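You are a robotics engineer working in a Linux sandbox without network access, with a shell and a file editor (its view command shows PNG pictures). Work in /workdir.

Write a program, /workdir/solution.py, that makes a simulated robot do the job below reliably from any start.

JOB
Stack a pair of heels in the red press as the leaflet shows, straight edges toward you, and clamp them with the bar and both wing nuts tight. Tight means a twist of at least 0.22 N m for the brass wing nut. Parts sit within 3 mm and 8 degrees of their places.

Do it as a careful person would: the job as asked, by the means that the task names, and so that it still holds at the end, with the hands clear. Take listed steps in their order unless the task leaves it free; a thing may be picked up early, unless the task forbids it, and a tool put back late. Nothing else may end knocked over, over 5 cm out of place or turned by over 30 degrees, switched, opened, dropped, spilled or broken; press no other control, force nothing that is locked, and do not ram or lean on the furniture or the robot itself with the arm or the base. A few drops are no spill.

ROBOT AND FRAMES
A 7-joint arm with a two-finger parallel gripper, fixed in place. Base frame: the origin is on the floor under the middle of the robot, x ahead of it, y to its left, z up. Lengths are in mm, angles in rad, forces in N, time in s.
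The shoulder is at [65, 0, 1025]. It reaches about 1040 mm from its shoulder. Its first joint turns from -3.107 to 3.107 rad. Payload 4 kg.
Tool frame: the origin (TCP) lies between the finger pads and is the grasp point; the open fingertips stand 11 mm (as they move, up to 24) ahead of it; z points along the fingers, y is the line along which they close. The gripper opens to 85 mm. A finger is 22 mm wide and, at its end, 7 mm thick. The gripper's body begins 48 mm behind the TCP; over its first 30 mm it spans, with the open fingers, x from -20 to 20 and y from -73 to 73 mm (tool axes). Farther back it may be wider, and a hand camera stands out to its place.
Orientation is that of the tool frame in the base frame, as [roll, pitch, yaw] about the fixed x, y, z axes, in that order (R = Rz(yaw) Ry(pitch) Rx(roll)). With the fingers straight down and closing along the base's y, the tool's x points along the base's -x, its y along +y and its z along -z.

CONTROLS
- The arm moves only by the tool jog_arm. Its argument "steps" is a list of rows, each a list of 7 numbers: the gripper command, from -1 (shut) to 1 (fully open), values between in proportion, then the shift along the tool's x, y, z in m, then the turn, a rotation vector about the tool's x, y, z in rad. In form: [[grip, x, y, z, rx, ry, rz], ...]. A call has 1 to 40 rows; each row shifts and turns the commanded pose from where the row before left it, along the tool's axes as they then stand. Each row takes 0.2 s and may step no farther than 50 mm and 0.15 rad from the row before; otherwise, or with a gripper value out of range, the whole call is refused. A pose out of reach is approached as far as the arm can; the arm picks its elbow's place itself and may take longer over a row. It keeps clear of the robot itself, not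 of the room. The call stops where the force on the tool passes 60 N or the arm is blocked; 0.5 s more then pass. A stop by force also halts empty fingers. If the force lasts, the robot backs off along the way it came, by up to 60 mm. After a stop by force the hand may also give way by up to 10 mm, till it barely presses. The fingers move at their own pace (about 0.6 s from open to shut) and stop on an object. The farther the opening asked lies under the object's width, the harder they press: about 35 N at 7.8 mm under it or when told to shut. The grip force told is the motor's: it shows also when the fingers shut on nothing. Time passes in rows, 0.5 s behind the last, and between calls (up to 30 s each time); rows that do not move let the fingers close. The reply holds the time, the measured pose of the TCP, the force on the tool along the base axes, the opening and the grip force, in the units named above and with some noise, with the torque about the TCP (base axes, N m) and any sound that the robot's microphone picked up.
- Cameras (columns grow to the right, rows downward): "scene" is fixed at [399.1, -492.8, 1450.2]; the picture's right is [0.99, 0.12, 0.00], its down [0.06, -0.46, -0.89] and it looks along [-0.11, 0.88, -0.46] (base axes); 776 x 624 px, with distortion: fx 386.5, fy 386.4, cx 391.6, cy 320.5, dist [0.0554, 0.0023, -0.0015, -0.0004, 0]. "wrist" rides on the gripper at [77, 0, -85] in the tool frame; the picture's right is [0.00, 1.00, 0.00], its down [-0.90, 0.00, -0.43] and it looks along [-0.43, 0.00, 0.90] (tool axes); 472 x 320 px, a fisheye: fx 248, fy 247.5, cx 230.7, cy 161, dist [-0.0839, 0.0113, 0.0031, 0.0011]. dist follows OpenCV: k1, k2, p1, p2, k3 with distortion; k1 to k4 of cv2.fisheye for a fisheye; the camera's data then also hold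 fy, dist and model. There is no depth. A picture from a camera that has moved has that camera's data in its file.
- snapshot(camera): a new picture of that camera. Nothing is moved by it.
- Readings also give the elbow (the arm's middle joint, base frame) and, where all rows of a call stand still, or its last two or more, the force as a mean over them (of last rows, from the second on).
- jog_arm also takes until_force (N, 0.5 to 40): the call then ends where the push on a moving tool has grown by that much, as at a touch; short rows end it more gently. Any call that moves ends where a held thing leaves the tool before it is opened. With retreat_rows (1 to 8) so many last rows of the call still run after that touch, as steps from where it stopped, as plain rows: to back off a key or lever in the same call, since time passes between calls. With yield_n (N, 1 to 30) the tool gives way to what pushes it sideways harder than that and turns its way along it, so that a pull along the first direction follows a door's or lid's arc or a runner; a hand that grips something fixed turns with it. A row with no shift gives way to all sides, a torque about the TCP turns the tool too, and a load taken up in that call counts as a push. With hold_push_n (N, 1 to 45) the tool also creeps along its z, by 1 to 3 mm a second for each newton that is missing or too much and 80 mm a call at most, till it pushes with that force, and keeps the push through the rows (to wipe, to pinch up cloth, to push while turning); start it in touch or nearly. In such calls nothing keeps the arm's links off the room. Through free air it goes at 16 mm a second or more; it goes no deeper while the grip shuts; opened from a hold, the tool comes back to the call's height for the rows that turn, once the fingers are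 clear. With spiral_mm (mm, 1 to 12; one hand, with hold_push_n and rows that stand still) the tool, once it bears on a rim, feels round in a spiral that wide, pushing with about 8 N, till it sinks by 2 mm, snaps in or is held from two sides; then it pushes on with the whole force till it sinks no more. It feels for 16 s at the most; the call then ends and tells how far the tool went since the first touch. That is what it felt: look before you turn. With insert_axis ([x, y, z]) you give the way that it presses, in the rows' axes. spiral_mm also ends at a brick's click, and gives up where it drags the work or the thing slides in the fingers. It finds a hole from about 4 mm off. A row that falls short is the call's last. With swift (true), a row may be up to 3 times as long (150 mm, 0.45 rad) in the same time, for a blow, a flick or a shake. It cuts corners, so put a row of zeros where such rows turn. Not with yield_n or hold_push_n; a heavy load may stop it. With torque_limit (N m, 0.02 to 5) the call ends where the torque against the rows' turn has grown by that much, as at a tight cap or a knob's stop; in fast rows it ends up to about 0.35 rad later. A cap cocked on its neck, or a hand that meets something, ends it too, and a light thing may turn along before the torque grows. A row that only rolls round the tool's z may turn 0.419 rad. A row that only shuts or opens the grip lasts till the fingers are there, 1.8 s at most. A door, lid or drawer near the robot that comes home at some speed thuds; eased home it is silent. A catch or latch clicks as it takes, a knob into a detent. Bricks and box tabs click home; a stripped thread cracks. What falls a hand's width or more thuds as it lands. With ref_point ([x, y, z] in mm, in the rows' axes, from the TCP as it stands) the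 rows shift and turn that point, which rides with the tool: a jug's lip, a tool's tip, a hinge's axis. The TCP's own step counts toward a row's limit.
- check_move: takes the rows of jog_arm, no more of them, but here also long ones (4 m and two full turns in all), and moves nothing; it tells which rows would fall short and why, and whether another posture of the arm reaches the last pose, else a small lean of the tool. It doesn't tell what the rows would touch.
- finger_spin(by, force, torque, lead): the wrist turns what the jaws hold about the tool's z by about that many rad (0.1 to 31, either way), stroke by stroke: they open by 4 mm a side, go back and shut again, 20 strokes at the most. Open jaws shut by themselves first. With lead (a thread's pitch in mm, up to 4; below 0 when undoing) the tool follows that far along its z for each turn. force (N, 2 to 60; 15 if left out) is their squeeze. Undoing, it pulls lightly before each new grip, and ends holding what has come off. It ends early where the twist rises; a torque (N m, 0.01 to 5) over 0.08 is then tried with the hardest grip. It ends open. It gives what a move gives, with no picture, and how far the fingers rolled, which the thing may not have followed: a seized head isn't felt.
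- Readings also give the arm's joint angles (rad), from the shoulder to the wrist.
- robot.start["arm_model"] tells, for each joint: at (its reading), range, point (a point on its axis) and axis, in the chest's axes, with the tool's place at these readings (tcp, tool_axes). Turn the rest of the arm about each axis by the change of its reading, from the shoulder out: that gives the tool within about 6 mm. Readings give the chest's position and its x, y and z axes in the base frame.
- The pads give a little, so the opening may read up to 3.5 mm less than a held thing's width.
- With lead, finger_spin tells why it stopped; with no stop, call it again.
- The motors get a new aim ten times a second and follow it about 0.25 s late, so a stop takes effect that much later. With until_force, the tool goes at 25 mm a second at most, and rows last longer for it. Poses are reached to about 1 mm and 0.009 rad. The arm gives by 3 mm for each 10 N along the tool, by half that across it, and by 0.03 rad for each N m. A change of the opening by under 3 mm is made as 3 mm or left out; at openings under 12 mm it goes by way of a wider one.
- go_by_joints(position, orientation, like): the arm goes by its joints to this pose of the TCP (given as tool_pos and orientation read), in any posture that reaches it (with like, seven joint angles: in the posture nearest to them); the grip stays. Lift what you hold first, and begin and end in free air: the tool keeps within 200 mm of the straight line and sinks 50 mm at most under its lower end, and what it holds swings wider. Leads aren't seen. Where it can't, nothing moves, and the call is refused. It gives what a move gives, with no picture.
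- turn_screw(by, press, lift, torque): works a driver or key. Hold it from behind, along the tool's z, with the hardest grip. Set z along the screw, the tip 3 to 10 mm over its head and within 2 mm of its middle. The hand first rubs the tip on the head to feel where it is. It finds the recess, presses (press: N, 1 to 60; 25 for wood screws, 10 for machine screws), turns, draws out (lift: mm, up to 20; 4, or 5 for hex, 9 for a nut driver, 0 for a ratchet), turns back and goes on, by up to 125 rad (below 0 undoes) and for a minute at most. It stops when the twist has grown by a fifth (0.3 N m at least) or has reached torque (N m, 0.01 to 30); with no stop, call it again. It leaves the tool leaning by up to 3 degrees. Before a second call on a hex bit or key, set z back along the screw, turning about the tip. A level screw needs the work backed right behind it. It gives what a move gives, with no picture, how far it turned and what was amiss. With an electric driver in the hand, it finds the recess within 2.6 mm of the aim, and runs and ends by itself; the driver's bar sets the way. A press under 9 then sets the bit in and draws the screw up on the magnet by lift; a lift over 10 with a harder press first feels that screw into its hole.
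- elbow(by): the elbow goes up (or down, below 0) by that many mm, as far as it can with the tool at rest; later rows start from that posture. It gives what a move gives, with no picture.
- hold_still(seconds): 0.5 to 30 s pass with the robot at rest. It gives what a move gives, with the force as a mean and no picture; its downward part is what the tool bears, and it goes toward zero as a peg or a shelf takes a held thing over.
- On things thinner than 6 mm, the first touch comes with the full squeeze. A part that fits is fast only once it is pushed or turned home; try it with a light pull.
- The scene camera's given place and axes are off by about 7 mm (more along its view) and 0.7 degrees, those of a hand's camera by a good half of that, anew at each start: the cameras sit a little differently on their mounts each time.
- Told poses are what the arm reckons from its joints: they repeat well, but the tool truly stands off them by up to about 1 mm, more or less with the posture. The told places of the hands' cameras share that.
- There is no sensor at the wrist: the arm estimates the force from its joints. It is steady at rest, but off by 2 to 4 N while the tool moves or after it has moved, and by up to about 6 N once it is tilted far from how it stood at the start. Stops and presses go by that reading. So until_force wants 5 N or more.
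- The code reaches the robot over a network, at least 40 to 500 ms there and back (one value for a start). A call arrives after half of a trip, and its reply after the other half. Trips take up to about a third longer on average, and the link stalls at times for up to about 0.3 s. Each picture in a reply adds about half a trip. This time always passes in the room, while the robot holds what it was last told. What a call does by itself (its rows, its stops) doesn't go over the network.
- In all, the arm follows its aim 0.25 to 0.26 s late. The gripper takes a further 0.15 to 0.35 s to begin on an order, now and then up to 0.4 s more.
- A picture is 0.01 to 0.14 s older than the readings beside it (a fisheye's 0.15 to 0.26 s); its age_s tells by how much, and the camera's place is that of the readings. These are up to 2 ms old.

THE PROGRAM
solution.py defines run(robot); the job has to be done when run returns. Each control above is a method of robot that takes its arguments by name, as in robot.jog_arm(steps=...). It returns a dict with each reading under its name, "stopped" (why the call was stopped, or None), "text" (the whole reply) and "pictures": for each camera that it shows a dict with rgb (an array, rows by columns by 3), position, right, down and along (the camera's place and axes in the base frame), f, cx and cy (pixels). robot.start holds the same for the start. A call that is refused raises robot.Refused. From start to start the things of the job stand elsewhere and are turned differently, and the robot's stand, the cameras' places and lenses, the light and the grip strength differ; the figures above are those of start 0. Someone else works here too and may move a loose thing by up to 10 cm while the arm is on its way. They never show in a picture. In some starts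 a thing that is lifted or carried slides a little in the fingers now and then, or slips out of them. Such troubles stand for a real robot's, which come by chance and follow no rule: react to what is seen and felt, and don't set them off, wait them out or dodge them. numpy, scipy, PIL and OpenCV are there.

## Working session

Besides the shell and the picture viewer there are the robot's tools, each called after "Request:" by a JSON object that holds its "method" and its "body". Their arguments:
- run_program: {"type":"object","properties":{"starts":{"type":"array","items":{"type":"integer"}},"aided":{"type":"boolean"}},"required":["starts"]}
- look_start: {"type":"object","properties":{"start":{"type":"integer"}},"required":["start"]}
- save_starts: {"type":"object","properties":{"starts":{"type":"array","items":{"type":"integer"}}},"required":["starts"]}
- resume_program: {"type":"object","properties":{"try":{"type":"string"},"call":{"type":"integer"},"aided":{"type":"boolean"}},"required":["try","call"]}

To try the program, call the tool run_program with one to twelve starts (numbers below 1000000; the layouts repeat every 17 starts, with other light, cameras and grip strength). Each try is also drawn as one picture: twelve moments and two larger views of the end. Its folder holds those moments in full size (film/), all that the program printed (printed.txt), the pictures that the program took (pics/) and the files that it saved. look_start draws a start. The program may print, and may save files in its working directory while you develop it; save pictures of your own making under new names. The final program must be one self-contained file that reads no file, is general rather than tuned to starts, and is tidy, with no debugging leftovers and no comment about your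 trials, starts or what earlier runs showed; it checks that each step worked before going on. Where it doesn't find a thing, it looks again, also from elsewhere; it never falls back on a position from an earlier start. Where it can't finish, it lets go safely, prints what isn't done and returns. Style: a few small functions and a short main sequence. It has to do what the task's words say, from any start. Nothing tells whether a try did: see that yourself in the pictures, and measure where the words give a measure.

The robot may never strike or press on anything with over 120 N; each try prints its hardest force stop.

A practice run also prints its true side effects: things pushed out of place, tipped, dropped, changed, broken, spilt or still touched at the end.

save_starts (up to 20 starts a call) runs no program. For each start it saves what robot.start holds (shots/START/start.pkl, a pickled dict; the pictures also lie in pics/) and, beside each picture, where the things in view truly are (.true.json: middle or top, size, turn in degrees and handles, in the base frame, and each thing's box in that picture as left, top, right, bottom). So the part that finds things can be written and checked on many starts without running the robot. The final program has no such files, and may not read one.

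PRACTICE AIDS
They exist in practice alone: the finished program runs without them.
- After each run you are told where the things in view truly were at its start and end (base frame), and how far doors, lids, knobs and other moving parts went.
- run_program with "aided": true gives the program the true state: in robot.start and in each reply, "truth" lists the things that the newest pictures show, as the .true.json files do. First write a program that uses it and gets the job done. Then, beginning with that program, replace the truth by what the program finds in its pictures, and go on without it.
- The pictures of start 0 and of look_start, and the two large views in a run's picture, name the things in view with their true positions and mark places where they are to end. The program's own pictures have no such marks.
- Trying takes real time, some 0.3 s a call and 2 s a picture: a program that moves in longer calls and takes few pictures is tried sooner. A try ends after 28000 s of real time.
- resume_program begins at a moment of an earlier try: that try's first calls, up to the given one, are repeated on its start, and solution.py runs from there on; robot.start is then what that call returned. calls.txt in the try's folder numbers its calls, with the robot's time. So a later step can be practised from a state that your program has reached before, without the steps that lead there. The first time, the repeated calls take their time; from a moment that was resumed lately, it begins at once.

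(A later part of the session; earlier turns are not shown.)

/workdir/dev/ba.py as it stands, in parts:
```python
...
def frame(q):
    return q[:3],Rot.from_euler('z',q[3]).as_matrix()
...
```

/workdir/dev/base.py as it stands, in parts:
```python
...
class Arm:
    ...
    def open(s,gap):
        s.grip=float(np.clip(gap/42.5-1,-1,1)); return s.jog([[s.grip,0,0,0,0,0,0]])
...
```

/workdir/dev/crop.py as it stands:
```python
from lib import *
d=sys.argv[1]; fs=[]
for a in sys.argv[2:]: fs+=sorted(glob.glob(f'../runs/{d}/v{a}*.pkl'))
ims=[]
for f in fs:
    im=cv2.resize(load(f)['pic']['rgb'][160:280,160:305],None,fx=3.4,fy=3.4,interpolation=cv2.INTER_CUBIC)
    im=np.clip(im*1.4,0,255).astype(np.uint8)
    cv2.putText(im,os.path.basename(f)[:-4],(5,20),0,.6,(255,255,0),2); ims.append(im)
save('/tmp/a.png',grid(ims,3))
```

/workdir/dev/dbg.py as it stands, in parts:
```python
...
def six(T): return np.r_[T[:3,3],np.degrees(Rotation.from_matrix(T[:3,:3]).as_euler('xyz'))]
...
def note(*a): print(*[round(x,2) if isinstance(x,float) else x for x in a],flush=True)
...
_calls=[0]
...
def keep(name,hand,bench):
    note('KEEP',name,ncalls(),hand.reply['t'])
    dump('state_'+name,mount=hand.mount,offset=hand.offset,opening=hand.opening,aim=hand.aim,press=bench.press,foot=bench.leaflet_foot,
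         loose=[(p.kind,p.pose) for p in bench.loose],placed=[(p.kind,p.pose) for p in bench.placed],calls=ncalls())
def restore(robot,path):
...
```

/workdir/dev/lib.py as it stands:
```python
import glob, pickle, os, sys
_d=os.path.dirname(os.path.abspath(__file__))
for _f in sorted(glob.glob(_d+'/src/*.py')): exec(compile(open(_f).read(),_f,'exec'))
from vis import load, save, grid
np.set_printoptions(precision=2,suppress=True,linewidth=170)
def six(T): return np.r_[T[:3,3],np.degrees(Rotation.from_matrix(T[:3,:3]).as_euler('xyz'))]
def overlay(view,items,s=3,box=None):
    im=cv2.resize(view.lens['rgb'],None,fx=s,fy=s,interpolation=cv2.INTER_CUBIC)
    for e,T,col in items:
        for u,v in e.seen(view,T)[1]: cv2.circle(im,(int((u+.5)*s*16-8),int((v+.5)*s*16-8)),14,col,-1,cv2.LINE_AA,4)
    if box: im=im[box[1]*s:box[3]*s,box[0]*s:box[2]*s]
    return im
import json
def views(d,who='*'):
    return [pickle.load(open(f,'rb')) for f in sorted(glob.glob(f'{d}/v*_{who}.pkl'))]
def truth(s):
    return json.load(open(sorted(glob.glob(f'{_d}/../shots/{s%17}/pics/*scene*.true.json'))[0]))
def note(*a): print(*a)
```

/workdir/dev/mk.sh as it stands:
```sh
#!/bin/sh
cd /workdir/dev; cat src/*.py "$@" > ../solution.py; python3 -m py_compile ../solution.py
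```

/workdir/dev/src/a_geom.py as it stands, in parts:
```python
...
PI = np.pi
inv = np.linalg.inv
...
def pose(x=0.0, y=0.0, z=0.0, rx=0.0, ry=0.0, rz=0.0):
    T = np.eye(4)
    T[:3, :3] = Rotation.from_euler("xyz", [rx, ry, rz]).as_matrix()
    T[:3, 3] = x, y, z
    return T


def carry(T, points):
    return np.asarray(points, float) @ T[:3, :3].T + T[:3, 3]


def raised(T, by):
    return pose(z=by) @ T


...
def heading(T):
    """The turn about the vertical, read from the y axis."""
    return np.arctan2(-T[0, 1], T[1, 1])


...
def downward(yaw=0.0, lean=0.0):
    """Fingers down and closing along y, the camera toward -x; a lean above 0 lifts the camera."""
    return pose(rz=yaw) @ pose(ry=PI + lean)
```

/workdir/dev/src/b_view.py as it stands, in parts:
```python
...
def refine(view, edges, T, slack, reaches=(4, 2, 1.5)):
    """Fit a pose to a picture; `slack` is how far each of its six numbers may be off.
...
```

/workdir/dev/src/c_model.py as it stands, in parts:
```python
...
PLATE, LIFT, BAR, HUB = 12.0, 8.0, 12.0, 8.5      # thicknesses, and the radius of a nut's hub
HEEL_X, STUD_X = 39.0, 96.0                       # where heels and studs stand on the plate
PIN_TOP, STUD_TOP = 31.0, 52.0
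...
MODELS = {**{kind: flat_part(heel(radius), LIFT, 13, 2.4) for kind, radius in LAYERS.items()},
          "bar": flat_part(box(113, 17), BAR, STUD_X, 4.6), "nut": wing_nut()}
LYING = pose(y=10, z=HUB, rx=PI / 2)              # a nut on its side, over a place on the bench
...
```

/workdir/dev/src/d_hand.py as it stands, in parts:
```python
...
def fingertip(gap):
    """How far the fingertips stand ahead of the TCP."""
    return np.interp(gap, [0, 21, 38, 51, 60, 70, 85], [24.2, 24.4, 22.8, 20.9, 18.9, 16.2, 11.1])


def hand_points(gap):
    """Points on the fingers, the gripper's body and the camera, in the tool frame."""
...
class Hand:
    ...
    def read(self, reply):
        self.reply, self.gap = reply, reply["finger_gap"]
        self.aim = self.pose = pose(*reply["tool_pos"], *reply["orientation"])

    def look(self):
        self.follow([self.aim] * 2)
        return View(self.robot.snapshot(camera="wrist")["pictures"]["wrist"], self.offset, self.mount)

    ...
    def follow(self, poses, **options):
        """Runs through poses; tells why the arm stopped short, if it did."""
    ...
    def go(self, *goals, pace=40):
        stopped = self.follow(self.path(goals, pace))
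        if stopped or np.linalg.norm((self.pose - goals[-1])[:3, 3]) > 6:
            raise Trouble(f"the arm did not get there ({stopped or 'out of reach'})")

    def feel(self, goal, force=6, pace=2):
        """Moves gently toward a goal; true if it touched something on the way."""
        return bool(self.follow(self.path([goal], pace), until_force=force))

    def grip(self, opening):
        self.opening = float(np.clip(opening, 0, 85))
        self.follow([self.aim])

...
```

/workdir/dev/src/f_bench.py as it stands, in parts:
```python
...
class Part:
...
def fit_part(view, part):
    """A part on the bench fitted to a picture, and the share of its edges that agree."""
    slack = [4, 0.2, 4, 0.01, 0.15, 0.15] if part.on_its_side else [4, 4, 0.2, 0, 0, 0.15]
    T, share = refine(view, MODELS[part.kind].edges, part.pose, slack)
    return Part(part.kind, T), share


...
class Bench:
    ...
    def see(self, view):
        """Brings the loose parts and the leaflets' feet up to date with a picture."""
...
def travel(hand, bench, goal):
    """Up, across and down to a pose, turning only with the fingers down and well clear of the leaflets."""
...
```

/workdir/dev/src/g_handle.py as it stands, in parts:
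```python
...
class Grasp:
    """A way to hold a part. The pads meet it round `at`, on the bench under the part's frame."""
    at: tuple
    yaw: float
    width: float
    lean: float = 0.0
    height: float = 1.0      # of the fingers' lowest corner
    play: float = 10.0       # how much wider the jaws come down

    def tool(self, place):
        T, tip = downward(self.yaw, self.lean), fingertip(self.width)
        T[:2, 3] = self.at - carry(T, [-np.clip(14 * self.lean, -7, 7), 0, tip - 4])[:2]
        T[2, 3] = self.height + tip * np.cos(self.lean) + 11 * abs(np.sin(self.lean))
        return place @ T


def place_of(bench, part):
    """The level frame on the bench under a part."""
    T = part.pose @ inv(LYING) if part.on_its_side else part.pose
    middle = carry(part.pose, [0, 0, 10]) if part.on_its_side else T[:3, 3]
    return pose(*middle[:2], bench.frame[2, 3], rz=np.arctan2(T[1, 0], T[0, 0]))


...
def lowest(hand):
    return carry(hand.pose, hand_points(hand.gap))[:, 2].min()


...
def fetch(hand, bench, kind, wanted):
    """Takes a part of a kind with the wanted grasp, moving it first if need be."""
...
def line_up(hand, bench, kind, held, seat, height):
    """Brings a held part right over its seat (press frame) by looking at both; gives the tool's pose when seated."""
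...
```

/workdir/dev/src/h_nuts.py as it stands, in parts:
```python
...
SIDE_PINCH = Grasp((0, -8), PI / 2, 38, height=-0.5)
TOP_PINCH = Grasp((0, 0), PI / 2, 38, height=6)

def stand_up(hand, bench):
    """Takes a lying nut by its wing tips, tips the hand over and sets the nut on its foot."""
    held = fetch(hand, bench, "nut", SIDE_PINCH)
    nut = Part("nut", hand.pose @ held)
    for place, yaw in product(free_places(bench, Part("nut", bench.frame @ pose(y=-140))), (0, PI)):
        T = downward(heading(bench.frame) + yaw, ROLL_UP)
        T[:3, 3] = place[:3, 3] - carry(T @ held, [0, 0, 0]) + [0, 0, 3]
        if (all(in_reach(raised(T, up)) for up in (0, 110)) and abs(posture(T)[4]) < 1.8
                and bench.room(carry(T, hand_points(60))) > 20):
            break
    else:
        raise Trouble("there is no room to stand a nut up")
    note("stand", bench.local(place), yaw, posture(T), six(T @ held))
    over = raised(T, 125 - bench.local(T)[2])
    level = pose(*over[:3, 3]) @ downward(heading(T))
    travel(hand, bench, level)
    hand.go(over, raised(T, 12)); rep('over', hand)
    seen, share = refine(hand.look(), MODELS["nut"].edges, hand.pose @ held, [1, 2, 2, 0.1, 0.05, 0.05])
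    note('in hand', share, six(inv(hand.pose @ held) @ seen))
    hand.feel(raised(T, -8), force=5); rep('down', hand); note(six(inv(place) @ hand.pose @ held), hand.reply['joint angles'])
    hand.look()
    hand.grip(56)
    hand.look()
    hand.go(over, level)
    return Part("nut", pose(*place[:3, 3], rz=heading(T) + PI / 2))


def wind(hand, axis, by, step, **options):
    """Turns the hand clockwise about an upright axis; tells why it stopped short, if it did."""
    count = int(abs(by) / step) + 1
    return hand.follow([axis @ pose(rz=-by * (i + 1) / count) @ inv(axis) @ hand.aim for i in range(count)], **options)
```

Request:
{"method": "resume_program", "body": {"try": "015_start0", "call": 426}}

```text
start 0: the program ran to its end; ended at 675 s after 23 calls; force stops 0; side effects: heel nut0 is still touched; picture: runs/019_start0/film.png
truly, at the start (base frame, mm): cream heel lift middle [359.0, 610.0, 744.0], turned 32.0 degrees; cream heel lift middle [689.0, 320.0, 744.0], turned -67.0 degrees; orange heel lift middle [581.0, 270.0, 744.0], turned 87.0 degrees; orange heel lift middle [206.0, 557.0, 744.0], turned -143.0 degrees; brown heel lift middle [290.0, 518.0, 744.0], turned 142.0 degrees; brown heel lift middle [491.0, 234.0, 744.0], turned -126.0 degrees; black top piece middle [554.0, 471.0, 744.0], turned 30.0 degrees; black top piece middle [165.0, 683.0, 744.0], turned 61.0 degrees; press bar middle [222.0, 402.0, 746.0], turned 135.0 degrees; brass wing nut middle [218.0, 740.0, 748.0], turned 147.0 degrees; brass wing nut middle [345.0, 302.0, 748.0], turned 51.0 degrees; red lasting pin middle [32.0, 736.0, 764.0], turned -45.0 degrees; red lasting pin middle [9.0, 759.0, 764.0], turned -45.0 degrees; red lasting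 pin middle [56.0, 761.0, 764.0], turned -45.0 degrees; red lasting pin middle [-14.0, 781.0, 764.0], turned -45.0 degrees; red lasting pin middle [34.0, 783.0, 764.0], turned -45.0 degrees
truly, at the end (base frame, mm): cream heel lift middle [408.0, 470.0, 756.0], turned -45.0 degrees; cream heel lift middle [463.0, 416.0, 756.0], turned -45.0 degrees; orange heel lift middle [408.0, 469.0, 764.0], turned -45.0 degrees; orange heel lift middle [463.0, 414.0, 764.0], turned -45.0 degrees; brown heel lift middle [406.0, 470.0, 772.0], turned -45.0 degrees; brown heel lift middle [462.0, 414.0, 772.0], turned -44.0 degrees; black top piece middle [406.0, 468.0, 780.0], turned -45.0 degrees; black top piece middle [461.0, 413.0, 780.0], turned -45.0 degrees; press bar middle [434.0, 440.0, 790.0], turned 135.0 degrees; brass wing nut middle [274.0, 614.0, 765.0], turned 175.0 degrees; brass wing nut middle [365.0, 508.0, 809.0], turned -152.0 degrees; red lasting pin middle [56.0, 761.0, 764.0], turned -45.0 degrees; red lasting pin middle [32.0, 736.0, 764.0], turned -45.0 degrees; steel shank middle [80.0, 829.0, 762.0], turned -45.0 degrees; red lasting pin middle [34.0, 783.0, 764.0], turned -45.0 degrees; pin block middle [48.0, 798.0, 750.0], turned -45.0 degrees
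[260.03 607.28 748.52  89.2   22.06 147.53]
low 1.0
down tip -0.5 hand [-0.92 -6.1 ] gap 45.5 nut [  0.7    0.81   0.99   0.     0.91 -27.67] 0.35 [1.2, -0.3, 3.3]
near tip -0.3 hand [-3.74 -5.76] gap 45.5 nut [ -0.34   0.09   0.8    0.14   0.41 -21.81] 0.86 [0.7, 0.5, 1.7]
drag tip 5.7 hand [-10.43  -6.23] gap 45.5 nut [ -4.81  -0.74  -0.93   0.09   4.81 -29.83] 0.37 [1.1, 0.4, 1.2]
again tip 5.8 hand [-10.38  -6.32] gap 45.5 nut [ -5.46  -0.     0.27   0.05   0.95 -10.9 ] 0.27 [1.2, 0.6, 1.1]
41 tip 5.1 hand [-10.38  -6.32] gap 40.9 nut [-8.48  0.17  0.45  0.   -6.38 25.33] 0.25 [1.2, 0.6, 1.1]
shut tip 9.1 hand [-9.45 -7.97] gap 19.5 nut [-18.59   0.04   1.49   0.01   3.84  20.71] 0.16 [0.4, 1.3, 8.8]
lift tip 18.2 hand [-10.7   -5.81] gap 19.5 nut [-20.08  -0.05  -2.15   0.01   1.22  19.6 ] 0.05 [-0.5, -0.5, 1.2]
```

```bash
cd /workdir/dev && python3 crop.py 019_start0 0
```

```text
(no output)
```

View /tmp/a.png

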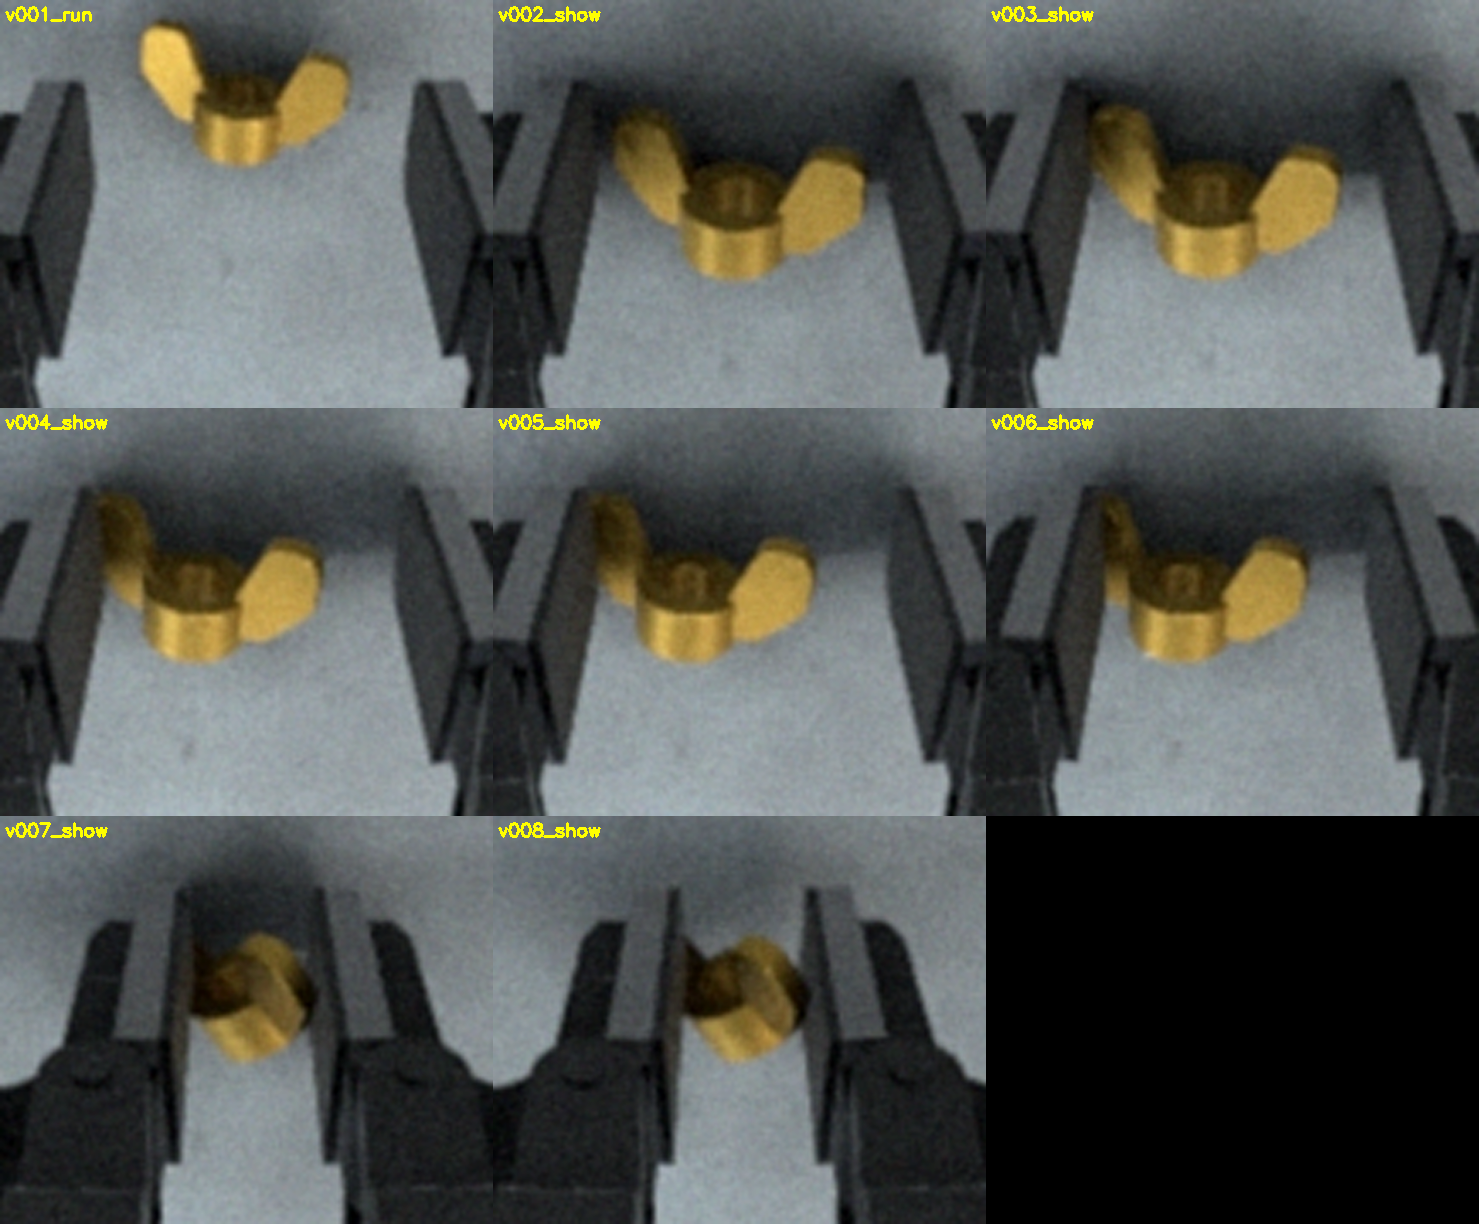

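```bash
cd /workdir/dev && cat > e14.py <<'E'

def rolled(view,place):
    return max((fit_part(view,Part('nut',place@pose(x=x)@LYING@pose(rz=r))) for r in (-.37,0,.37) for x in (0,-3,3)),key=lambda f:f[1])
def run(robot):
    hand,bench=restore(robot,'013_start0/state_one'); hand.aim=hand.pose; hand.opening=48
    v=hand.look(); bench.loose=[]; bench.see(v); nut=bench.loose[0]; nut=fit_part(v,nut)[0]; note(six(nut.pose))
    place=place_of(bench,nut); low=-np.sign(nut.pose[2,0]); note('low',low)
    def show(n):
        s,sh=rolled(hand.look(),place@pose(x=(inv(place)@hand.pose)[0,3]+low*(hand.gap/2-19)))
        note(n,'tip',round(lowest(hand)-bench.frame[2,3],1),'hand',six(inv(place)@hand.pose)[:2],'gap',hand.gap,'nut',six(inv(place@LYING)@s.pose),round(sh,2),hand.reply['wrist_force'])
    def at(x,h): return Grasp((low*x,-6),PI/2,45,height=h).tool(place)
    hand.opening=45; hand.go(at(-1.5,14)); hand.feel(at(-1.5,-8),pace=2); lv=lowest(hand)-bench.frame[2,3]
    hand.go(at(-1.5,lv+.3),at(-7,lv+.3),pace=1); show('near')
    for i in range(1,6):
        hand.go(at(-7-3*i,lv+.3+1.3*i),pace=1); show('drag')
    hand.grip(41); show('41')
    hand.grip(0); show('shut')
    hand.go(raised(hand.aim,15)); show('lift')
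E
./mk.sh dbg.py e14.py
```

```text
(no output)
```

Request:
{"method": "resume_program", "body": {"try": "015_start0", "call": 426}}

```text
start 0: the program ran to its end; ended at 684 s after 31 calls; force stops 0; side effects: heel nut0 is still touched; picture: runs/020_start0/film.png
truly, at the start (base frame, mm): cream heel lift middle [359.0, 610.0, 744.0], turned 32.0 degrees; cream heel lift middle [689.0, 320.0, 744.0], turned -67.0 degrees; orange heel lift middle [581.0, 270.0, 744.0], turned 87.0 degrees; orange heel lift middle [206.0, 557.0, 744.0], turned -143.0 degrees; brown heel lift middle [290.0, 518.0, 744.0], turned 142.0 degrees; brown heel lift middle [491.0, 234.0, 744.0], turned -126.0 degrees; black top piece middle [554.0, 471.0, 744.0], turned 30.0 degrees; black top piece middle [165.0, 683.0, 744.0], turned 61.0 degrees; press bar middle [222.0, 402.0, 746.0], turned 135.0 degrees; brass wing nut middle [218.0, 740.0, 748.0], turned 147.0 degrees; brass wing nut middle [345.0, 302.0, 748.0], turned 51.0 degrees; red lasting pin middle [32.0, 736.0, 764.0], turned -45.0 degrees; red lasting pin middle [9.0, 759.0, 764.0], turned -45.0 degrees; red lasting pin middle [56.0, 761.0, 764.0], turned -45.0 degrees; red lasting pin middle [-14.0, 781.0, 764.0], turned -45.0 degrees; red lasting pin middle [34.0, 783.0, 764.0], turned -45.0 degrees
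truly, at the end (base frame, mm): cream heel lift middle [408.0, 470.0, 756.0], turned -45.0 degrees; cream heel lift middle [463.0, 416.0, 756.0], turned -45.0 degrees; orange heel lift middle [408.0, 469.0, 764.0], turned -45.0 degrees; orange heel lift middle [463.0, 414.0, 764.0], turned -45.0 degrees; brown heel lift middle [406.0, 470.0, 772.0], turned -45.0 degrees; brown heel lift middle [462.0, 414.0, 772.0], turned -44.0 degrees; black top piece middle [406.0, 468.0, 780.0], turned -45.0 degrees; black top piece middle [461.0, 413.0, 780.0], turned -45.0 degrees; press bar middle [434.0, 440.0, 790.0], turned 135.0 degrees; brass wing nut middle [279.0, 597.0, 760.0], turned -127.0 degrees; brass wing nut middle [365.0, 508.0, 809.0], turned -152.0 degrees; red lasting pin middle [56.0, 761.0, 764.0], turned -45.0 degrees; red lasting pin middle [32.0, 736.0, 764.0], turned -45.0 degrees; steel shank middle [80.0, 829.0, 762.0], turned -45.0 degrees; red lasting pin middle [34.0, 783.0, 764.0], turned -45.0 degrees; pin block middle [48.0, 798.0, 750.0], turned -45.0 degrees
[260.03 607.28 748.52  89.2   22.06 147.53]
low 1.0
near tip -0.6 hand [-6.29 -5.85] gap 45.5 nut [ -1.85  -1.44  -0.69   0.2   -3.32 -19.88] 0.77 [0.7, 1.1, 2.4]
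drag tip 0.7 hand [-9.81 -5.72] gap 45.5 nut [ -5.15  -0.4   -0.52   0.22  -5.12 -21.73] 0.74 [0.1, 0.7, 1.6]
drag tip 1.9 hand [-12.84  -5.62] gap 45.5 nut [ -6.9   -0.91  -0.87   0.17  -8.3  -20.79] 0.79 [0.2, 1.0, 1.6]
drag tip 3.3 hand [-15.28  -5.88] gap 45.5 nut [ -6.98  -0.63  -0.77   0.11  -8.78 -23.  ] 0.66 [0.0, 1.7, 2.6]
drag tip 4.3 hand [-18.57  -5.36] gap 45.5 nut [ -8.88  -1.15  -1.08   0.2   -6.95 -21.8 ] 0.62 [0.2, 1.8, 2.6]
drag tip 5.4 hand [-21.93  -5.49] gap 45.5 nut [-17.55   0.24  -0.64   0.01  -4.45  24.76] 0.25 [0.6, 2.0, 2.4]
41 tip 5.7 hand [-21.66  -5.55] gap 40.9 nut [-17.41   0.     0.39  -0.01   0.97   3.52] 0.21 [-0.1, 2.4, 3.7]
shut tip 6.4 hand [-20.31  -6.35] gap 26.1 nut [-25.62   0.     0.58   0.02   1.43   0.72] 0.2 [-1.4, 1.7, 6.4]
lift tip 21.0 hand [-21.86  -6.15] gap 4.0 nut [-39.    -0.05  -1.99  -0.01   1.13  23.6 ] 0.07 [-0.5, 1.3, 4.2]
```

```bash
cd /workdir/dev && python3 crop.py 020_start0 002 003 004 005 006 007 008 009 010
```

```text
(no output)
```

View /tmp/a.png

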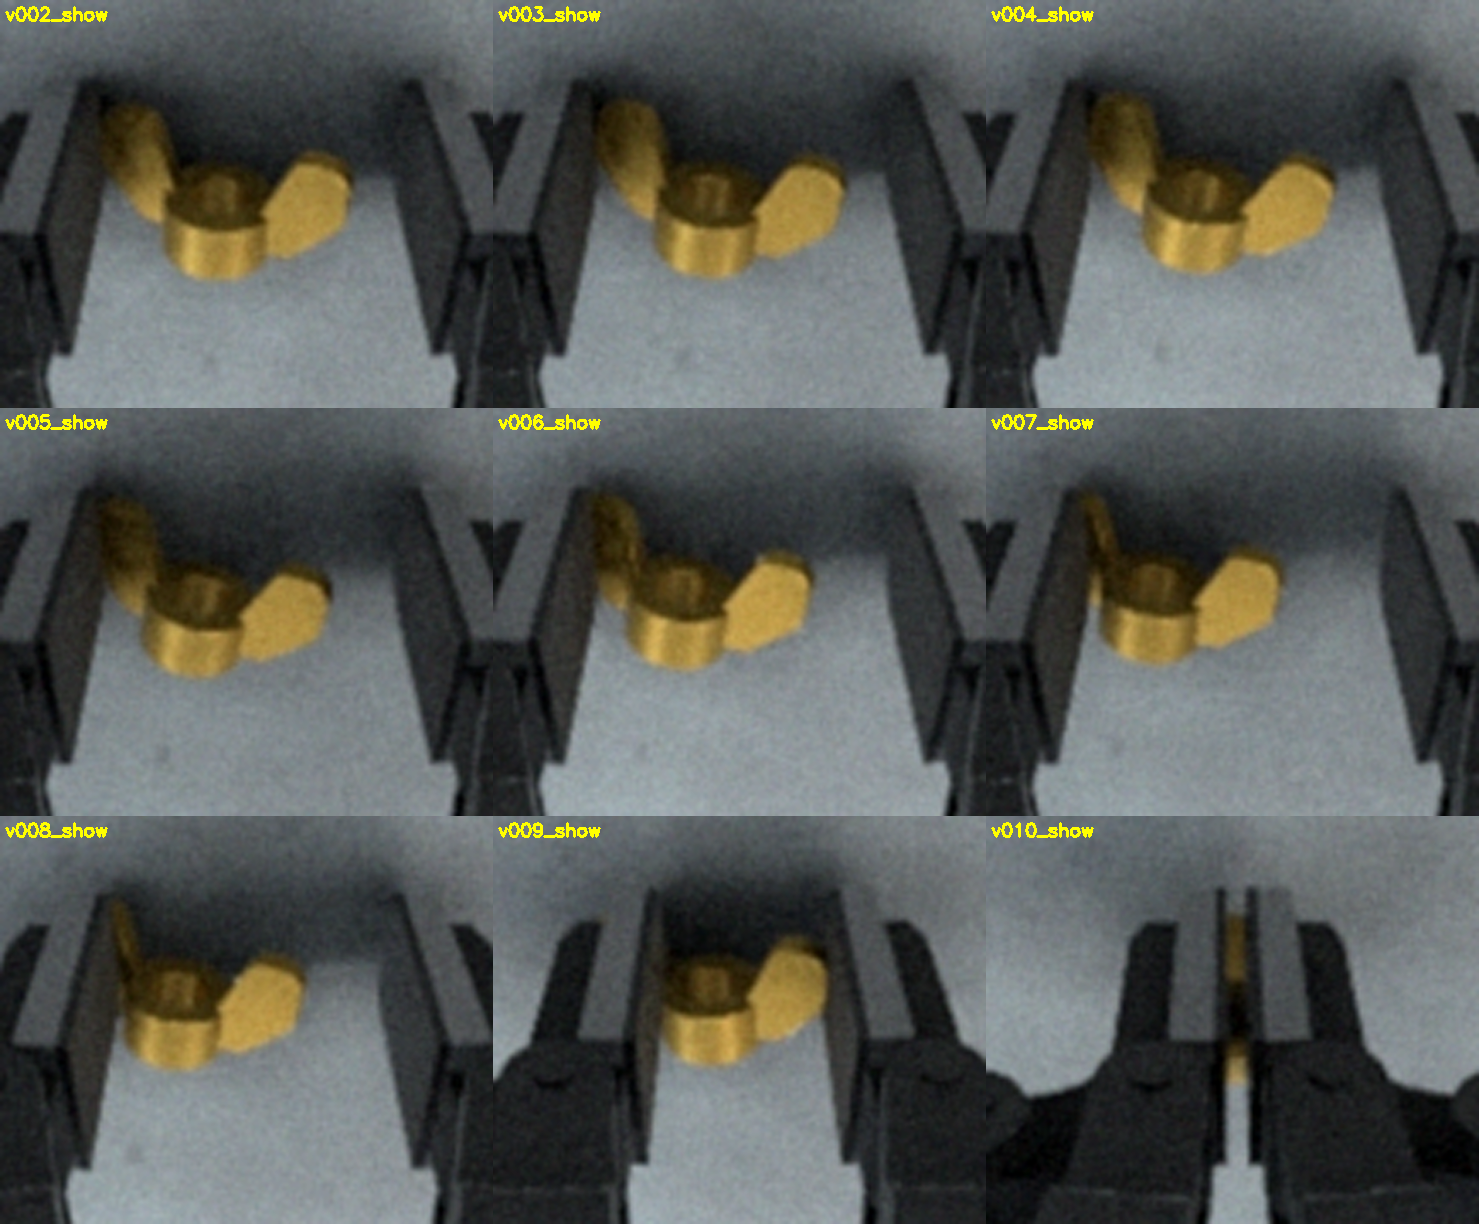

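```bash
cd /workdir/dev && cat > e15.py <<'E'

def run(robot):
    hand,bench=restore(robot,'013_start0/state_one'); hand.aim=hand.pose; hand.opening=48
    v=hand.look(); bench.loose=[]; bench.see(v); nut=bench.loose[0]; nut=fit_part(v,nut)[0]; note(six(nut.pose))
    place=place_of(bench,nut); low=-np.sign(nut.pose[2,0]); note('low',low)
    def show(n):
        s,sh=refine(hand.look(),MODELS['nut'].edges,raised(nut.pose,max(0,lowest(hand)-bench.frame[2,3])),[2,2,2,.1,.1,.15])
        note(n,'tip',round(lowest(hand)-bench.frame[2,3],1),'gap',hand.gap,'nut',six(inv(place@LYING)@s),round(sh,2),hand.reply['wrist_force'])
    R=0.2
    T=place@pose(0,-6,HUB,ry=low*R)@downward(PI/2)@pose(z=3-fingertip(43))
    hand.opening=44; hand.go(raised(T,14)); hand.feel(raised(T,-8),pace=2); show('down')
    hand.grip(36); show('36')
    hand.grip(0); show('shut')
    hand.go(raised(hand.aim,15)); show('lift')
E
./mk.sh dbg.py e15.py
```

```text
(no output)
```

Request:
{"method": "resume_program", "body": {"try": "015_start0", "call": 426}}

```text
start 0: the program ran to its end; ended at 667 s after 15 calls; force stops 0; side effects: heel nut0 is still touched; picture: runs/021_start0/film.png
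truly, at the start (base frame, mm): cream heel lift middle [359.0, 610.0, 744.0], turned 32.0 degrees; cream heel lift middle [689.0, 320.0, 744.0], turned -67.0 degrees; orange heel lift middle [581.0, 270.0, 744.0], turned 87.0 degrees; orange heel lift middle [206.0, 557.0, 744.0], turned -143.0 degrees; brown heel lift middle [290.0, 518.0, 744.0], turned 142.0 degrees; brown heel lift middle [491.0, 234.0, 744.0], turned -126.0 degrees; black top piece middle [554.0, 471.0, 744.0], turned 30.0 degrees; black top piece middle [165.0, 683.0, 744.0], turned 61.0 degrees; press bar middle [222.0, 402.0, 746.0], turned 135.0 degrees; brass wing nut middle [218.0, 740.0, 748.0], turned 147.0 degrees; brass wing nut middle [345.0, 302.0, 748.0], turned 51.0 degrees; red lasting pin middle [32.0, 736.0, 764.0], turned -45.0 degrees; red lasting pin middle [9.0, 759.0, 764.0], turned -45.0 degrees; red lasting pin middle [56.0, 761.0, 764.0], turned -45.0 degrees; red lasting pin middle [-14.0, 781.0, 764.0], turned -45.0 degrees; red lasting pin middle [34.0, 783.0, 764.0], turned -45.0 degrees
truly, at the end (base frame, mm): cream heel lift middle [408.0, 470.0, 756.0], turned -45.0 degrees; cream heel lift middle [463.0, 416.0, 756.0], turned -45.0 degrees; orange heel lift middle [408.0, 469.0, 764.0], turned -45.0 degrees; orange heel lift middle [463.0, 414.0, 764.0], turned -45.0 degrees; brown heel lift middle [406.0, 470.0, 772.0], turned -45.0 degrees; brown heel lift middle [462.0, 414.0, 772.0], turned -44.0 degrees; black top piece middle [406.0, 468.0, 780.0], turned -45.0 degrees; black top piece middle [461.0, 413.0, 780.0], turned -45.0 degrees; press bar middle [434.0, 440.0, 790.0], turned 135.0 degrees; brass wing nut middle [265.0, 615.0, 763.0], turned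 147.0 degrees; brass wing nut middle [365.0, 508.0, 809.0], turned -152.0 degrees; steel shank middle [80.0, 829.0, 762.0], turned -45.0 degrees; red lasting pin middle [34.0, 783.0, 764.0], turned -45.0 degrees; pin block middle [48.0, 798.0, 750.0], turned -45.0 degrees; heel leaflet middle [644.0, 628.0, 873.0], turned -46.0 degrees; lasting leaflet middle [245.0, 1016.0, 873.0], turned -45.0 degrees
[260.05 607.28 748.52  89.24  21.96 147.61]
low 1.0
down tip -0.9 gap 44.6 nut [ -0.6   -1.45  -0.83   1.36  -1.18 -19.  ] 0.79 [0.6, -0.1, 4.4]
36 tip -1.1 gap 38.0 nut [ -0.27  -1.79  -2.16   0.01  -0.58 -17.82] 0.81 [0.4, 0.4, 5.4]
shut tip -0.9 gap 38.0 nut [ -0.24  -1.45  -1.89   0.53  -0.38 -19.08] 0.8 [0.4, 0.4, 5.3]
lift tip 13.3 gap 38.0 nut [  0.05  12.38  -2.77   1.61  -0.92 -18.44] 0.87 [0.7, 1.0, 1.4]
```

```bash
cd /workdir/dev && python3 crop.py 021_start0 002 003 005
```

```text
(no output)
```

View /tmp/a.png

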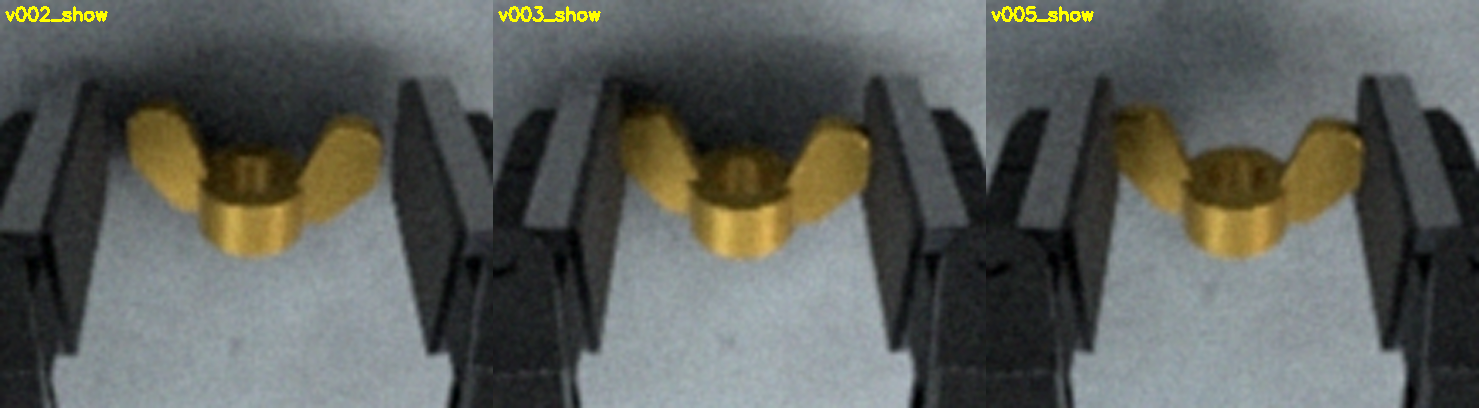

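```bash
cd /workdir/dev && tail -3 ../runs/021_start0/calls.txt | cut -c1-150 && python3 - <<'E'
import re
p='src/g_handle.py'; s=open(p).read()
s=s.replace("""    play: float = 10.0       # how much wider the jaws come down

    def tool(self, place):
        T, tip = downward(self.yaw, self.lean), fingertip(self.width)
        T[:2, 3] = self.at - carry(T, [-np.clip(14 * self.lean, -7, 7), 0, tip - 4])[:2]
        T[2, 3] = self.height + tip * np.cos(self.lean) + 11 * abs(np.sin(self.lean))
        return place @ T
""","""    play: float = 10.0       # how much wider the jaws come down
    roll: float = 0.0        # about the part's y axis

    def tool(self, place):
        T = pose(ry=self.roll) @ downward(self.yaw, self.lean)
        T[:2, 3] = self.at - carry(T, [-np.clip(14 * self.lean, -7, 7), 0, fingertip(self.width) - 4])[:2]
        T[2, 3] = self.height - carry(T, hand_points(self.width))[:, 2].min()
        return place @ T
""")
open(p,'w').write(s)
p='src/h_nuts.py'; s=open(p).read()
s=s.replace('''def stand_up(hand, bench):
    """Takes a lying nut by its wing tips, tips the hand over and sets the nut on its foot."""
    held = fetch(hand, bench, "nut", SIDE_PINCH)
    nut = Part("nut", hand.pose @ held)
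''','''def stand_up(hand, bench, held):
    """Tips the hand over and sets a nut, held by its wing tips, on its foot."""
''')
open(p,'w').write(s)
E
cat > e16.py <<'E'

def run(robot):
    hand,bench=restore(robot,'013_start0/state_one'); press=bench.press; hand.aim=hand.pose; hand.opening=0; _calls[0]=441; bench.loose=[]
    guess=hand.pose@pose(-6,0,21)@pose(rz=PI/2)@pose(rx=PI/2)@pose(z=-10)
    v=hand.look()
    for G in (pose(x=-4,z=21)@pose(ry=PI/2)@pose(rz=PI/2+r)@pose(z=-10) for r in (-.13,.13)):
        T,sh=refine(v,MODELS['nut'].edges,hand.pose@G,[3,3,3,.1,.1,.15]); note(sh,six(inv(hand.pose)@T))
        if sh>.7: held=inv(hand.pose)@T
    def st(n):
        r=hand.reply; note(n,six(inv(press)@hand.pose)[[0,1,2,5]],'F',r['wrist_force'],r['torque'],r['finger_gap'],np.round(r['joint angles'],2)[[2,6]],(r['stopped'] or '')[:100],[l for l in r['text'].split('\n') if 'ound' in l])
    def at(side,yaw): return pose(*carry(press,[side*STUD_X,0,44+7+22.8]))@downward(yaw)
    def stroke(side,**o):
        y=heading(hand.pose); hand.grip(48)
        hand.follow([at(side,y)]); wind(hand,pose(*hand.aim[:3,3]),-PI,0.41); hand.grip(0)
        return wind(hand,pose(*hand.aim[:3,3]),PI,0.41,**o)
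    nut=stand_up(hand,bench,held)
    g=replace(TOP_PINCH,yaw=-PI/2); hand.opening=50
    travel(hand,bench,raised(g.tool(nut.pose),105)); hand.look()
    travel(hand,bench,raised(g.tool(nut.pose),30)); nut,sh=fit_part(hand.look(),nut); note('upright',sh)
    hand.go(g.tool(nut.pose)); hand.grip(0); held=inv(hand.pose)@nut.pose; held[1,3]=0; note(six(held))
    seat=pose(STUD_X,0,44,rz=-PI/2)
    travel(hand,bench,raised(press@seat,STUD_TOP+8-44)@inv(held))
    p,held=line_up(hand,bench,'nut',held,seat,STUD_TOP+6); keep('hover2',hand,bench); note(six(held))
    hand.feel(raised(hand.aim,-16),force=6,pace=1); st('touch')
    axis=pose(*(hand.pose@held)[:3,3])
    wind(hand,axis,-3.2,0.14,hold_push_n=5); st('back')
    wind(hand,axis,4.2,0.14,hold_push_n=5); st('fwd')
    note('pull',hand.feel(raised(hand.aim,8),force=8,pace=1)); st('pull')
    for i in range(7): stroke(1); st(f's{i}')
    hand.look(); keep('two',hand,bench)
E
./mk.sh dbg.py e16.py
```

```text
439 666.0 s jog_arm
440 667.1 s jog_arm
441 667.2 s snapshot
```

Request:
{"method": "resume_program", "body": {"try": "021_start0", "call": 441}}

```text
start 0: the program ran to its end; ended at 795 s after 75 calls; force stops 1, the hardest at 60 N; side effects: heel nut0 is still touched; picture: runs/022_start0/film.png
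truly, at the start (base frame, mm): cream heel lift middle [359.0, 610.0, 744.0], turned 32.0 degrees; cream heel lift middle [689.0, 320.0, 744.0], turned -67.0 degrees; orange heel lift middle [581.0, 270.0, 744.0], turned 87.0 degrees; orange heel lift middle [206.0, 557.0, 744.0], turned -143.0 degrees; brown heel lift middle [290.0, 518.0, 744.0], turned 142.0 degrees; brown heel lift middle [491.0, 234.0, 744.0], turned -126.0 degrees; black top piece middle [554.0, 471.0, 744.0], turned 30.0 degrees; black top piece middle [165.0, 683.0, 744.0], turned 61.0 degrees; press bar middle [222.0, 402.0, 746.0], turned 135.0 degrees; brass wing nut middle [218.0, 740.0, 748.0], turned 147.0 degrees; brass wing nut middle [345.0, 302.0, 748.0], turned 51.0 degrees; red lasting pin middle [32.0, 736.0, 764.0], turned -45.0 degrees; red lasting pin middle [9.0, 759.0, 764.0], turned -45.0 degrees; red lasting pin middle [56.0, 761.0, 764.0], turned -45.0 degrees; red lasting pin middle [-14.0, 781.0, 764.0], turned -45.0 degrees; red lasting pin middle [34.0, 783.0, 764.0], turned -45.0 degrees
truly, at the end (base frame, mm): cream heel lift middle [408.0, 470.0, 756.0], turned -45.0 degrees; cream heel lift middle [463.0, 416.0, 756.0], turned -45.0 degrees; orange heel lift middle [408.0, 469.0, 764.0], turned -45.0 degrees; orange heel lift middle [463.0, 414.0, 764.0], turned -45.0 degrees; brown heel lift middle [406.0, 470.0, 772.0], turned -45.0 degrees; brown heel lift middle [462.0, 414.0, 772.0], turned -45.0 degrees; black top piece middle [406.0, 468.0, 780.0], turned -45.0 degrees; black top piece middle [461.0, 413.0, 780.0], turned -45.0 degrees; press bar middle [434.0, 440.0, 790.0], turned 135.0 degrees; brass wing nut middle [501.0, 373.0, 808.0], turned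 26.0 degrees; brass wing nut middle [365.0, 508.0, 809.0], turned -152.0 degrees; heel leaflet middle [644.0, 628.0, 873.0], turned -46.0 degrees
680.8 [ 287.5   398.    765.6  -179.51  -68.81  -45.21] F [1.0, 2.0, 5.2] [-0.35, 0.39, -0.17] gap 38.0 33.9 stopped in row 10: the force on the tool changed by as much as was ask []
[ -0.24   1.25   0.74 -21.99  -2.55 -97.14] [1.838, 1.412, 0.663, 1.169, 0.23, 1.473, -2.306]
upright 0.34
[ -0.89   0.    28.85 180.     0.09  89.84]
line_up 0.84 0.76 press [-0.2   0.03 -0.28 -0.    0.01 -0.04] slip [-0.22 -0.97 -0.43  0.46  0.39 -2.22] off [ 0.76  0.71 14.67  0.23  0.79 -2.63]
line_up 0.87 0.83 press [-0.01 -0.21 -0.24 -0.01  0.01 -0.04] slip [ 0.09 -0.13 -0.64  0.25  0.28 -0.56] off [ 1.21  0.58 13.4   0.31  0.61 -0.78]
line_up 0.87 0.79 press [-0.24  0.06 -0.35 -0.    0.01 -0.01] slip [-0.3  -0.35 -0.46  0.2   0.22  0.06] off [ 0.59  0.81 13.86  0.13  0.45 -0.23]
line_up 0.85 0.81 press [-0.2  -0.01 -0.33  0.    0.01 -0.03] slip [ 0.3  -0.23 -0.2   0.25 -0.29  0.16] off [ 1.27  0.54 14.16  0.11 -0.25 -0.15]
KEEP hover2 475 706.9
[  -2.56   -0.17   30.59 -178.84   -0.51   92.39]
touch [99.62 -0.73 82.75  2.31] F [0.0, -0.2, 3.8] [-0.31, 0.17, 0.2] 38.0 [ 0.3  -1.24] stopped in row 10: the force on the tool changed by as much as was asked; the commanded pose now lie []
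back [95.66 -0.02 78.45 74.51] F [-0.1, 1.4, 1.6] [-0.33, 0.42, 0.04] 15.5 [-0.01 -0.2 ] stopped in row 11: the held thing left the tool; the commanded pose is now the measured one []
fwd [  89.23   -7.3    66.75 -131.99] F [-1.9, -1.8, 3.8] [-0.01, 0.37, 0.07] 15.5 [ 1.51 -3.03] stopped in row 29: the force on the tool passed its limit at 60 N (the readings are from after the s []
pull True
pull [  89.23   -7.3    66.85 -131.93] F [-0.4, -0.8, 1.3] [-0.06, 0.26, 0.14] 15.5 [ 1.4  -3.05] stopped in row 7: the force on the tool changed by as much as was asked; the commanded pose now lies []
s0 [  95.38   -0.45   72.85 -131.87] F [-1.9, -5.3, 1.2] [-0.23, 0.06, -0.06] 15.5 [ 1.45 -3.06]  []
s1 [  95.1    -0.87   73.15 -131.87] F [-1.2, -5.6, 2.1] [-0.12, 0.24, 0.2] 15.5 [ 1.45 -3.06]  []
s2 [  95.81   -0.45   73.35 -131.99] F [-0.5, -5.6, 0.8] [-0.2, 0.04, 0.2] 15.5 [ 1.45 -3.06]  []
s3 [  95.1    -1.01   72.75 -132.1 ] F [-3.8, -5.3, 2.3] [-0.32, 0.46, 0.13] 15.5 [ 1.45 -3.06]  []
s4 [  95.03   -0.94   73.05 -132.22] F [-4.6, -3.9, 2.5] [-0.47, 0.47, 0.2] 15.5 [ 1.46 -3.06]  []
s5 [  95.03   -0.8    72.85 -132.22] F [-2.8, -5.4, 1.9] [-0.33, 0.05, 0.07] 15.5 [ 1.47 -3.06]  []
s6 [  95.03   -0.94   72.95 -132.22] F [-4.1, -5.0, 1.6] [-0.32, 0.29, 0.06] 15.5 [ 1.47 -3.06]  []
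KEEP two 516 795.2
```

```bash
cd /workdir/dev && head -8 ../runs/022_start0/printed.txt | cut -c1-200; ls ../runs/022_start0/*.pkl | xargs -n1 basename | tr '\n' ' '; python3 crop.py 022_start0 002 003 004 005 006 007 010 011
```

```text
0.87 [-18.29   0.43  20.9   89.05   7.87  90.12]
0.51 [-17.89   0.52  20.56  86.61   4.8   90.05]
stand [ -60. -135.    0.] 3.14 [ 1.53  1.32  0.    1.15  0.76  1.68 -2.67] [ 295.68  387.63  743.25  -22.02   -2.73 -142.39]
over 676.9 [ 287.9   397.7   778.5  -179.39  -68.87  -45.38] F [1.2, 1.9, 4.0] [-0.17, 0.24, -0.26] gap 38.0 34.0  []
in hand 0.95 [-0.01  0.41  0.39 -0.54  0.05  0.08]
down 680.8 [ 287.5   398.    765.6  -179.51  -68.81  -45.21] F [1.0, 2.0, 5.2] [-0.35, 0.39, -0.17] gap 38.0 33.9 stopped in row 10: the force on the tool changed by as much as was ask []
[ -0.24   1.25   0.74 -21.99  -2.55 -97.14] [1.838, 1.412, 0.663, 1.169, 0.23, 1.473, -2.306]
upright 0.34
state_hover2.pkl state_two.pkl v001_run.pkl v002_stand_up.pkl v003_stand_up.pkl v004_stand_up.pkl v005_run.pkl v006_run.pkl v007_line_up.pkl v008_line_up.pkl v009_line_up.pkl v010_line_up.pkl v011_run.pkl 
```

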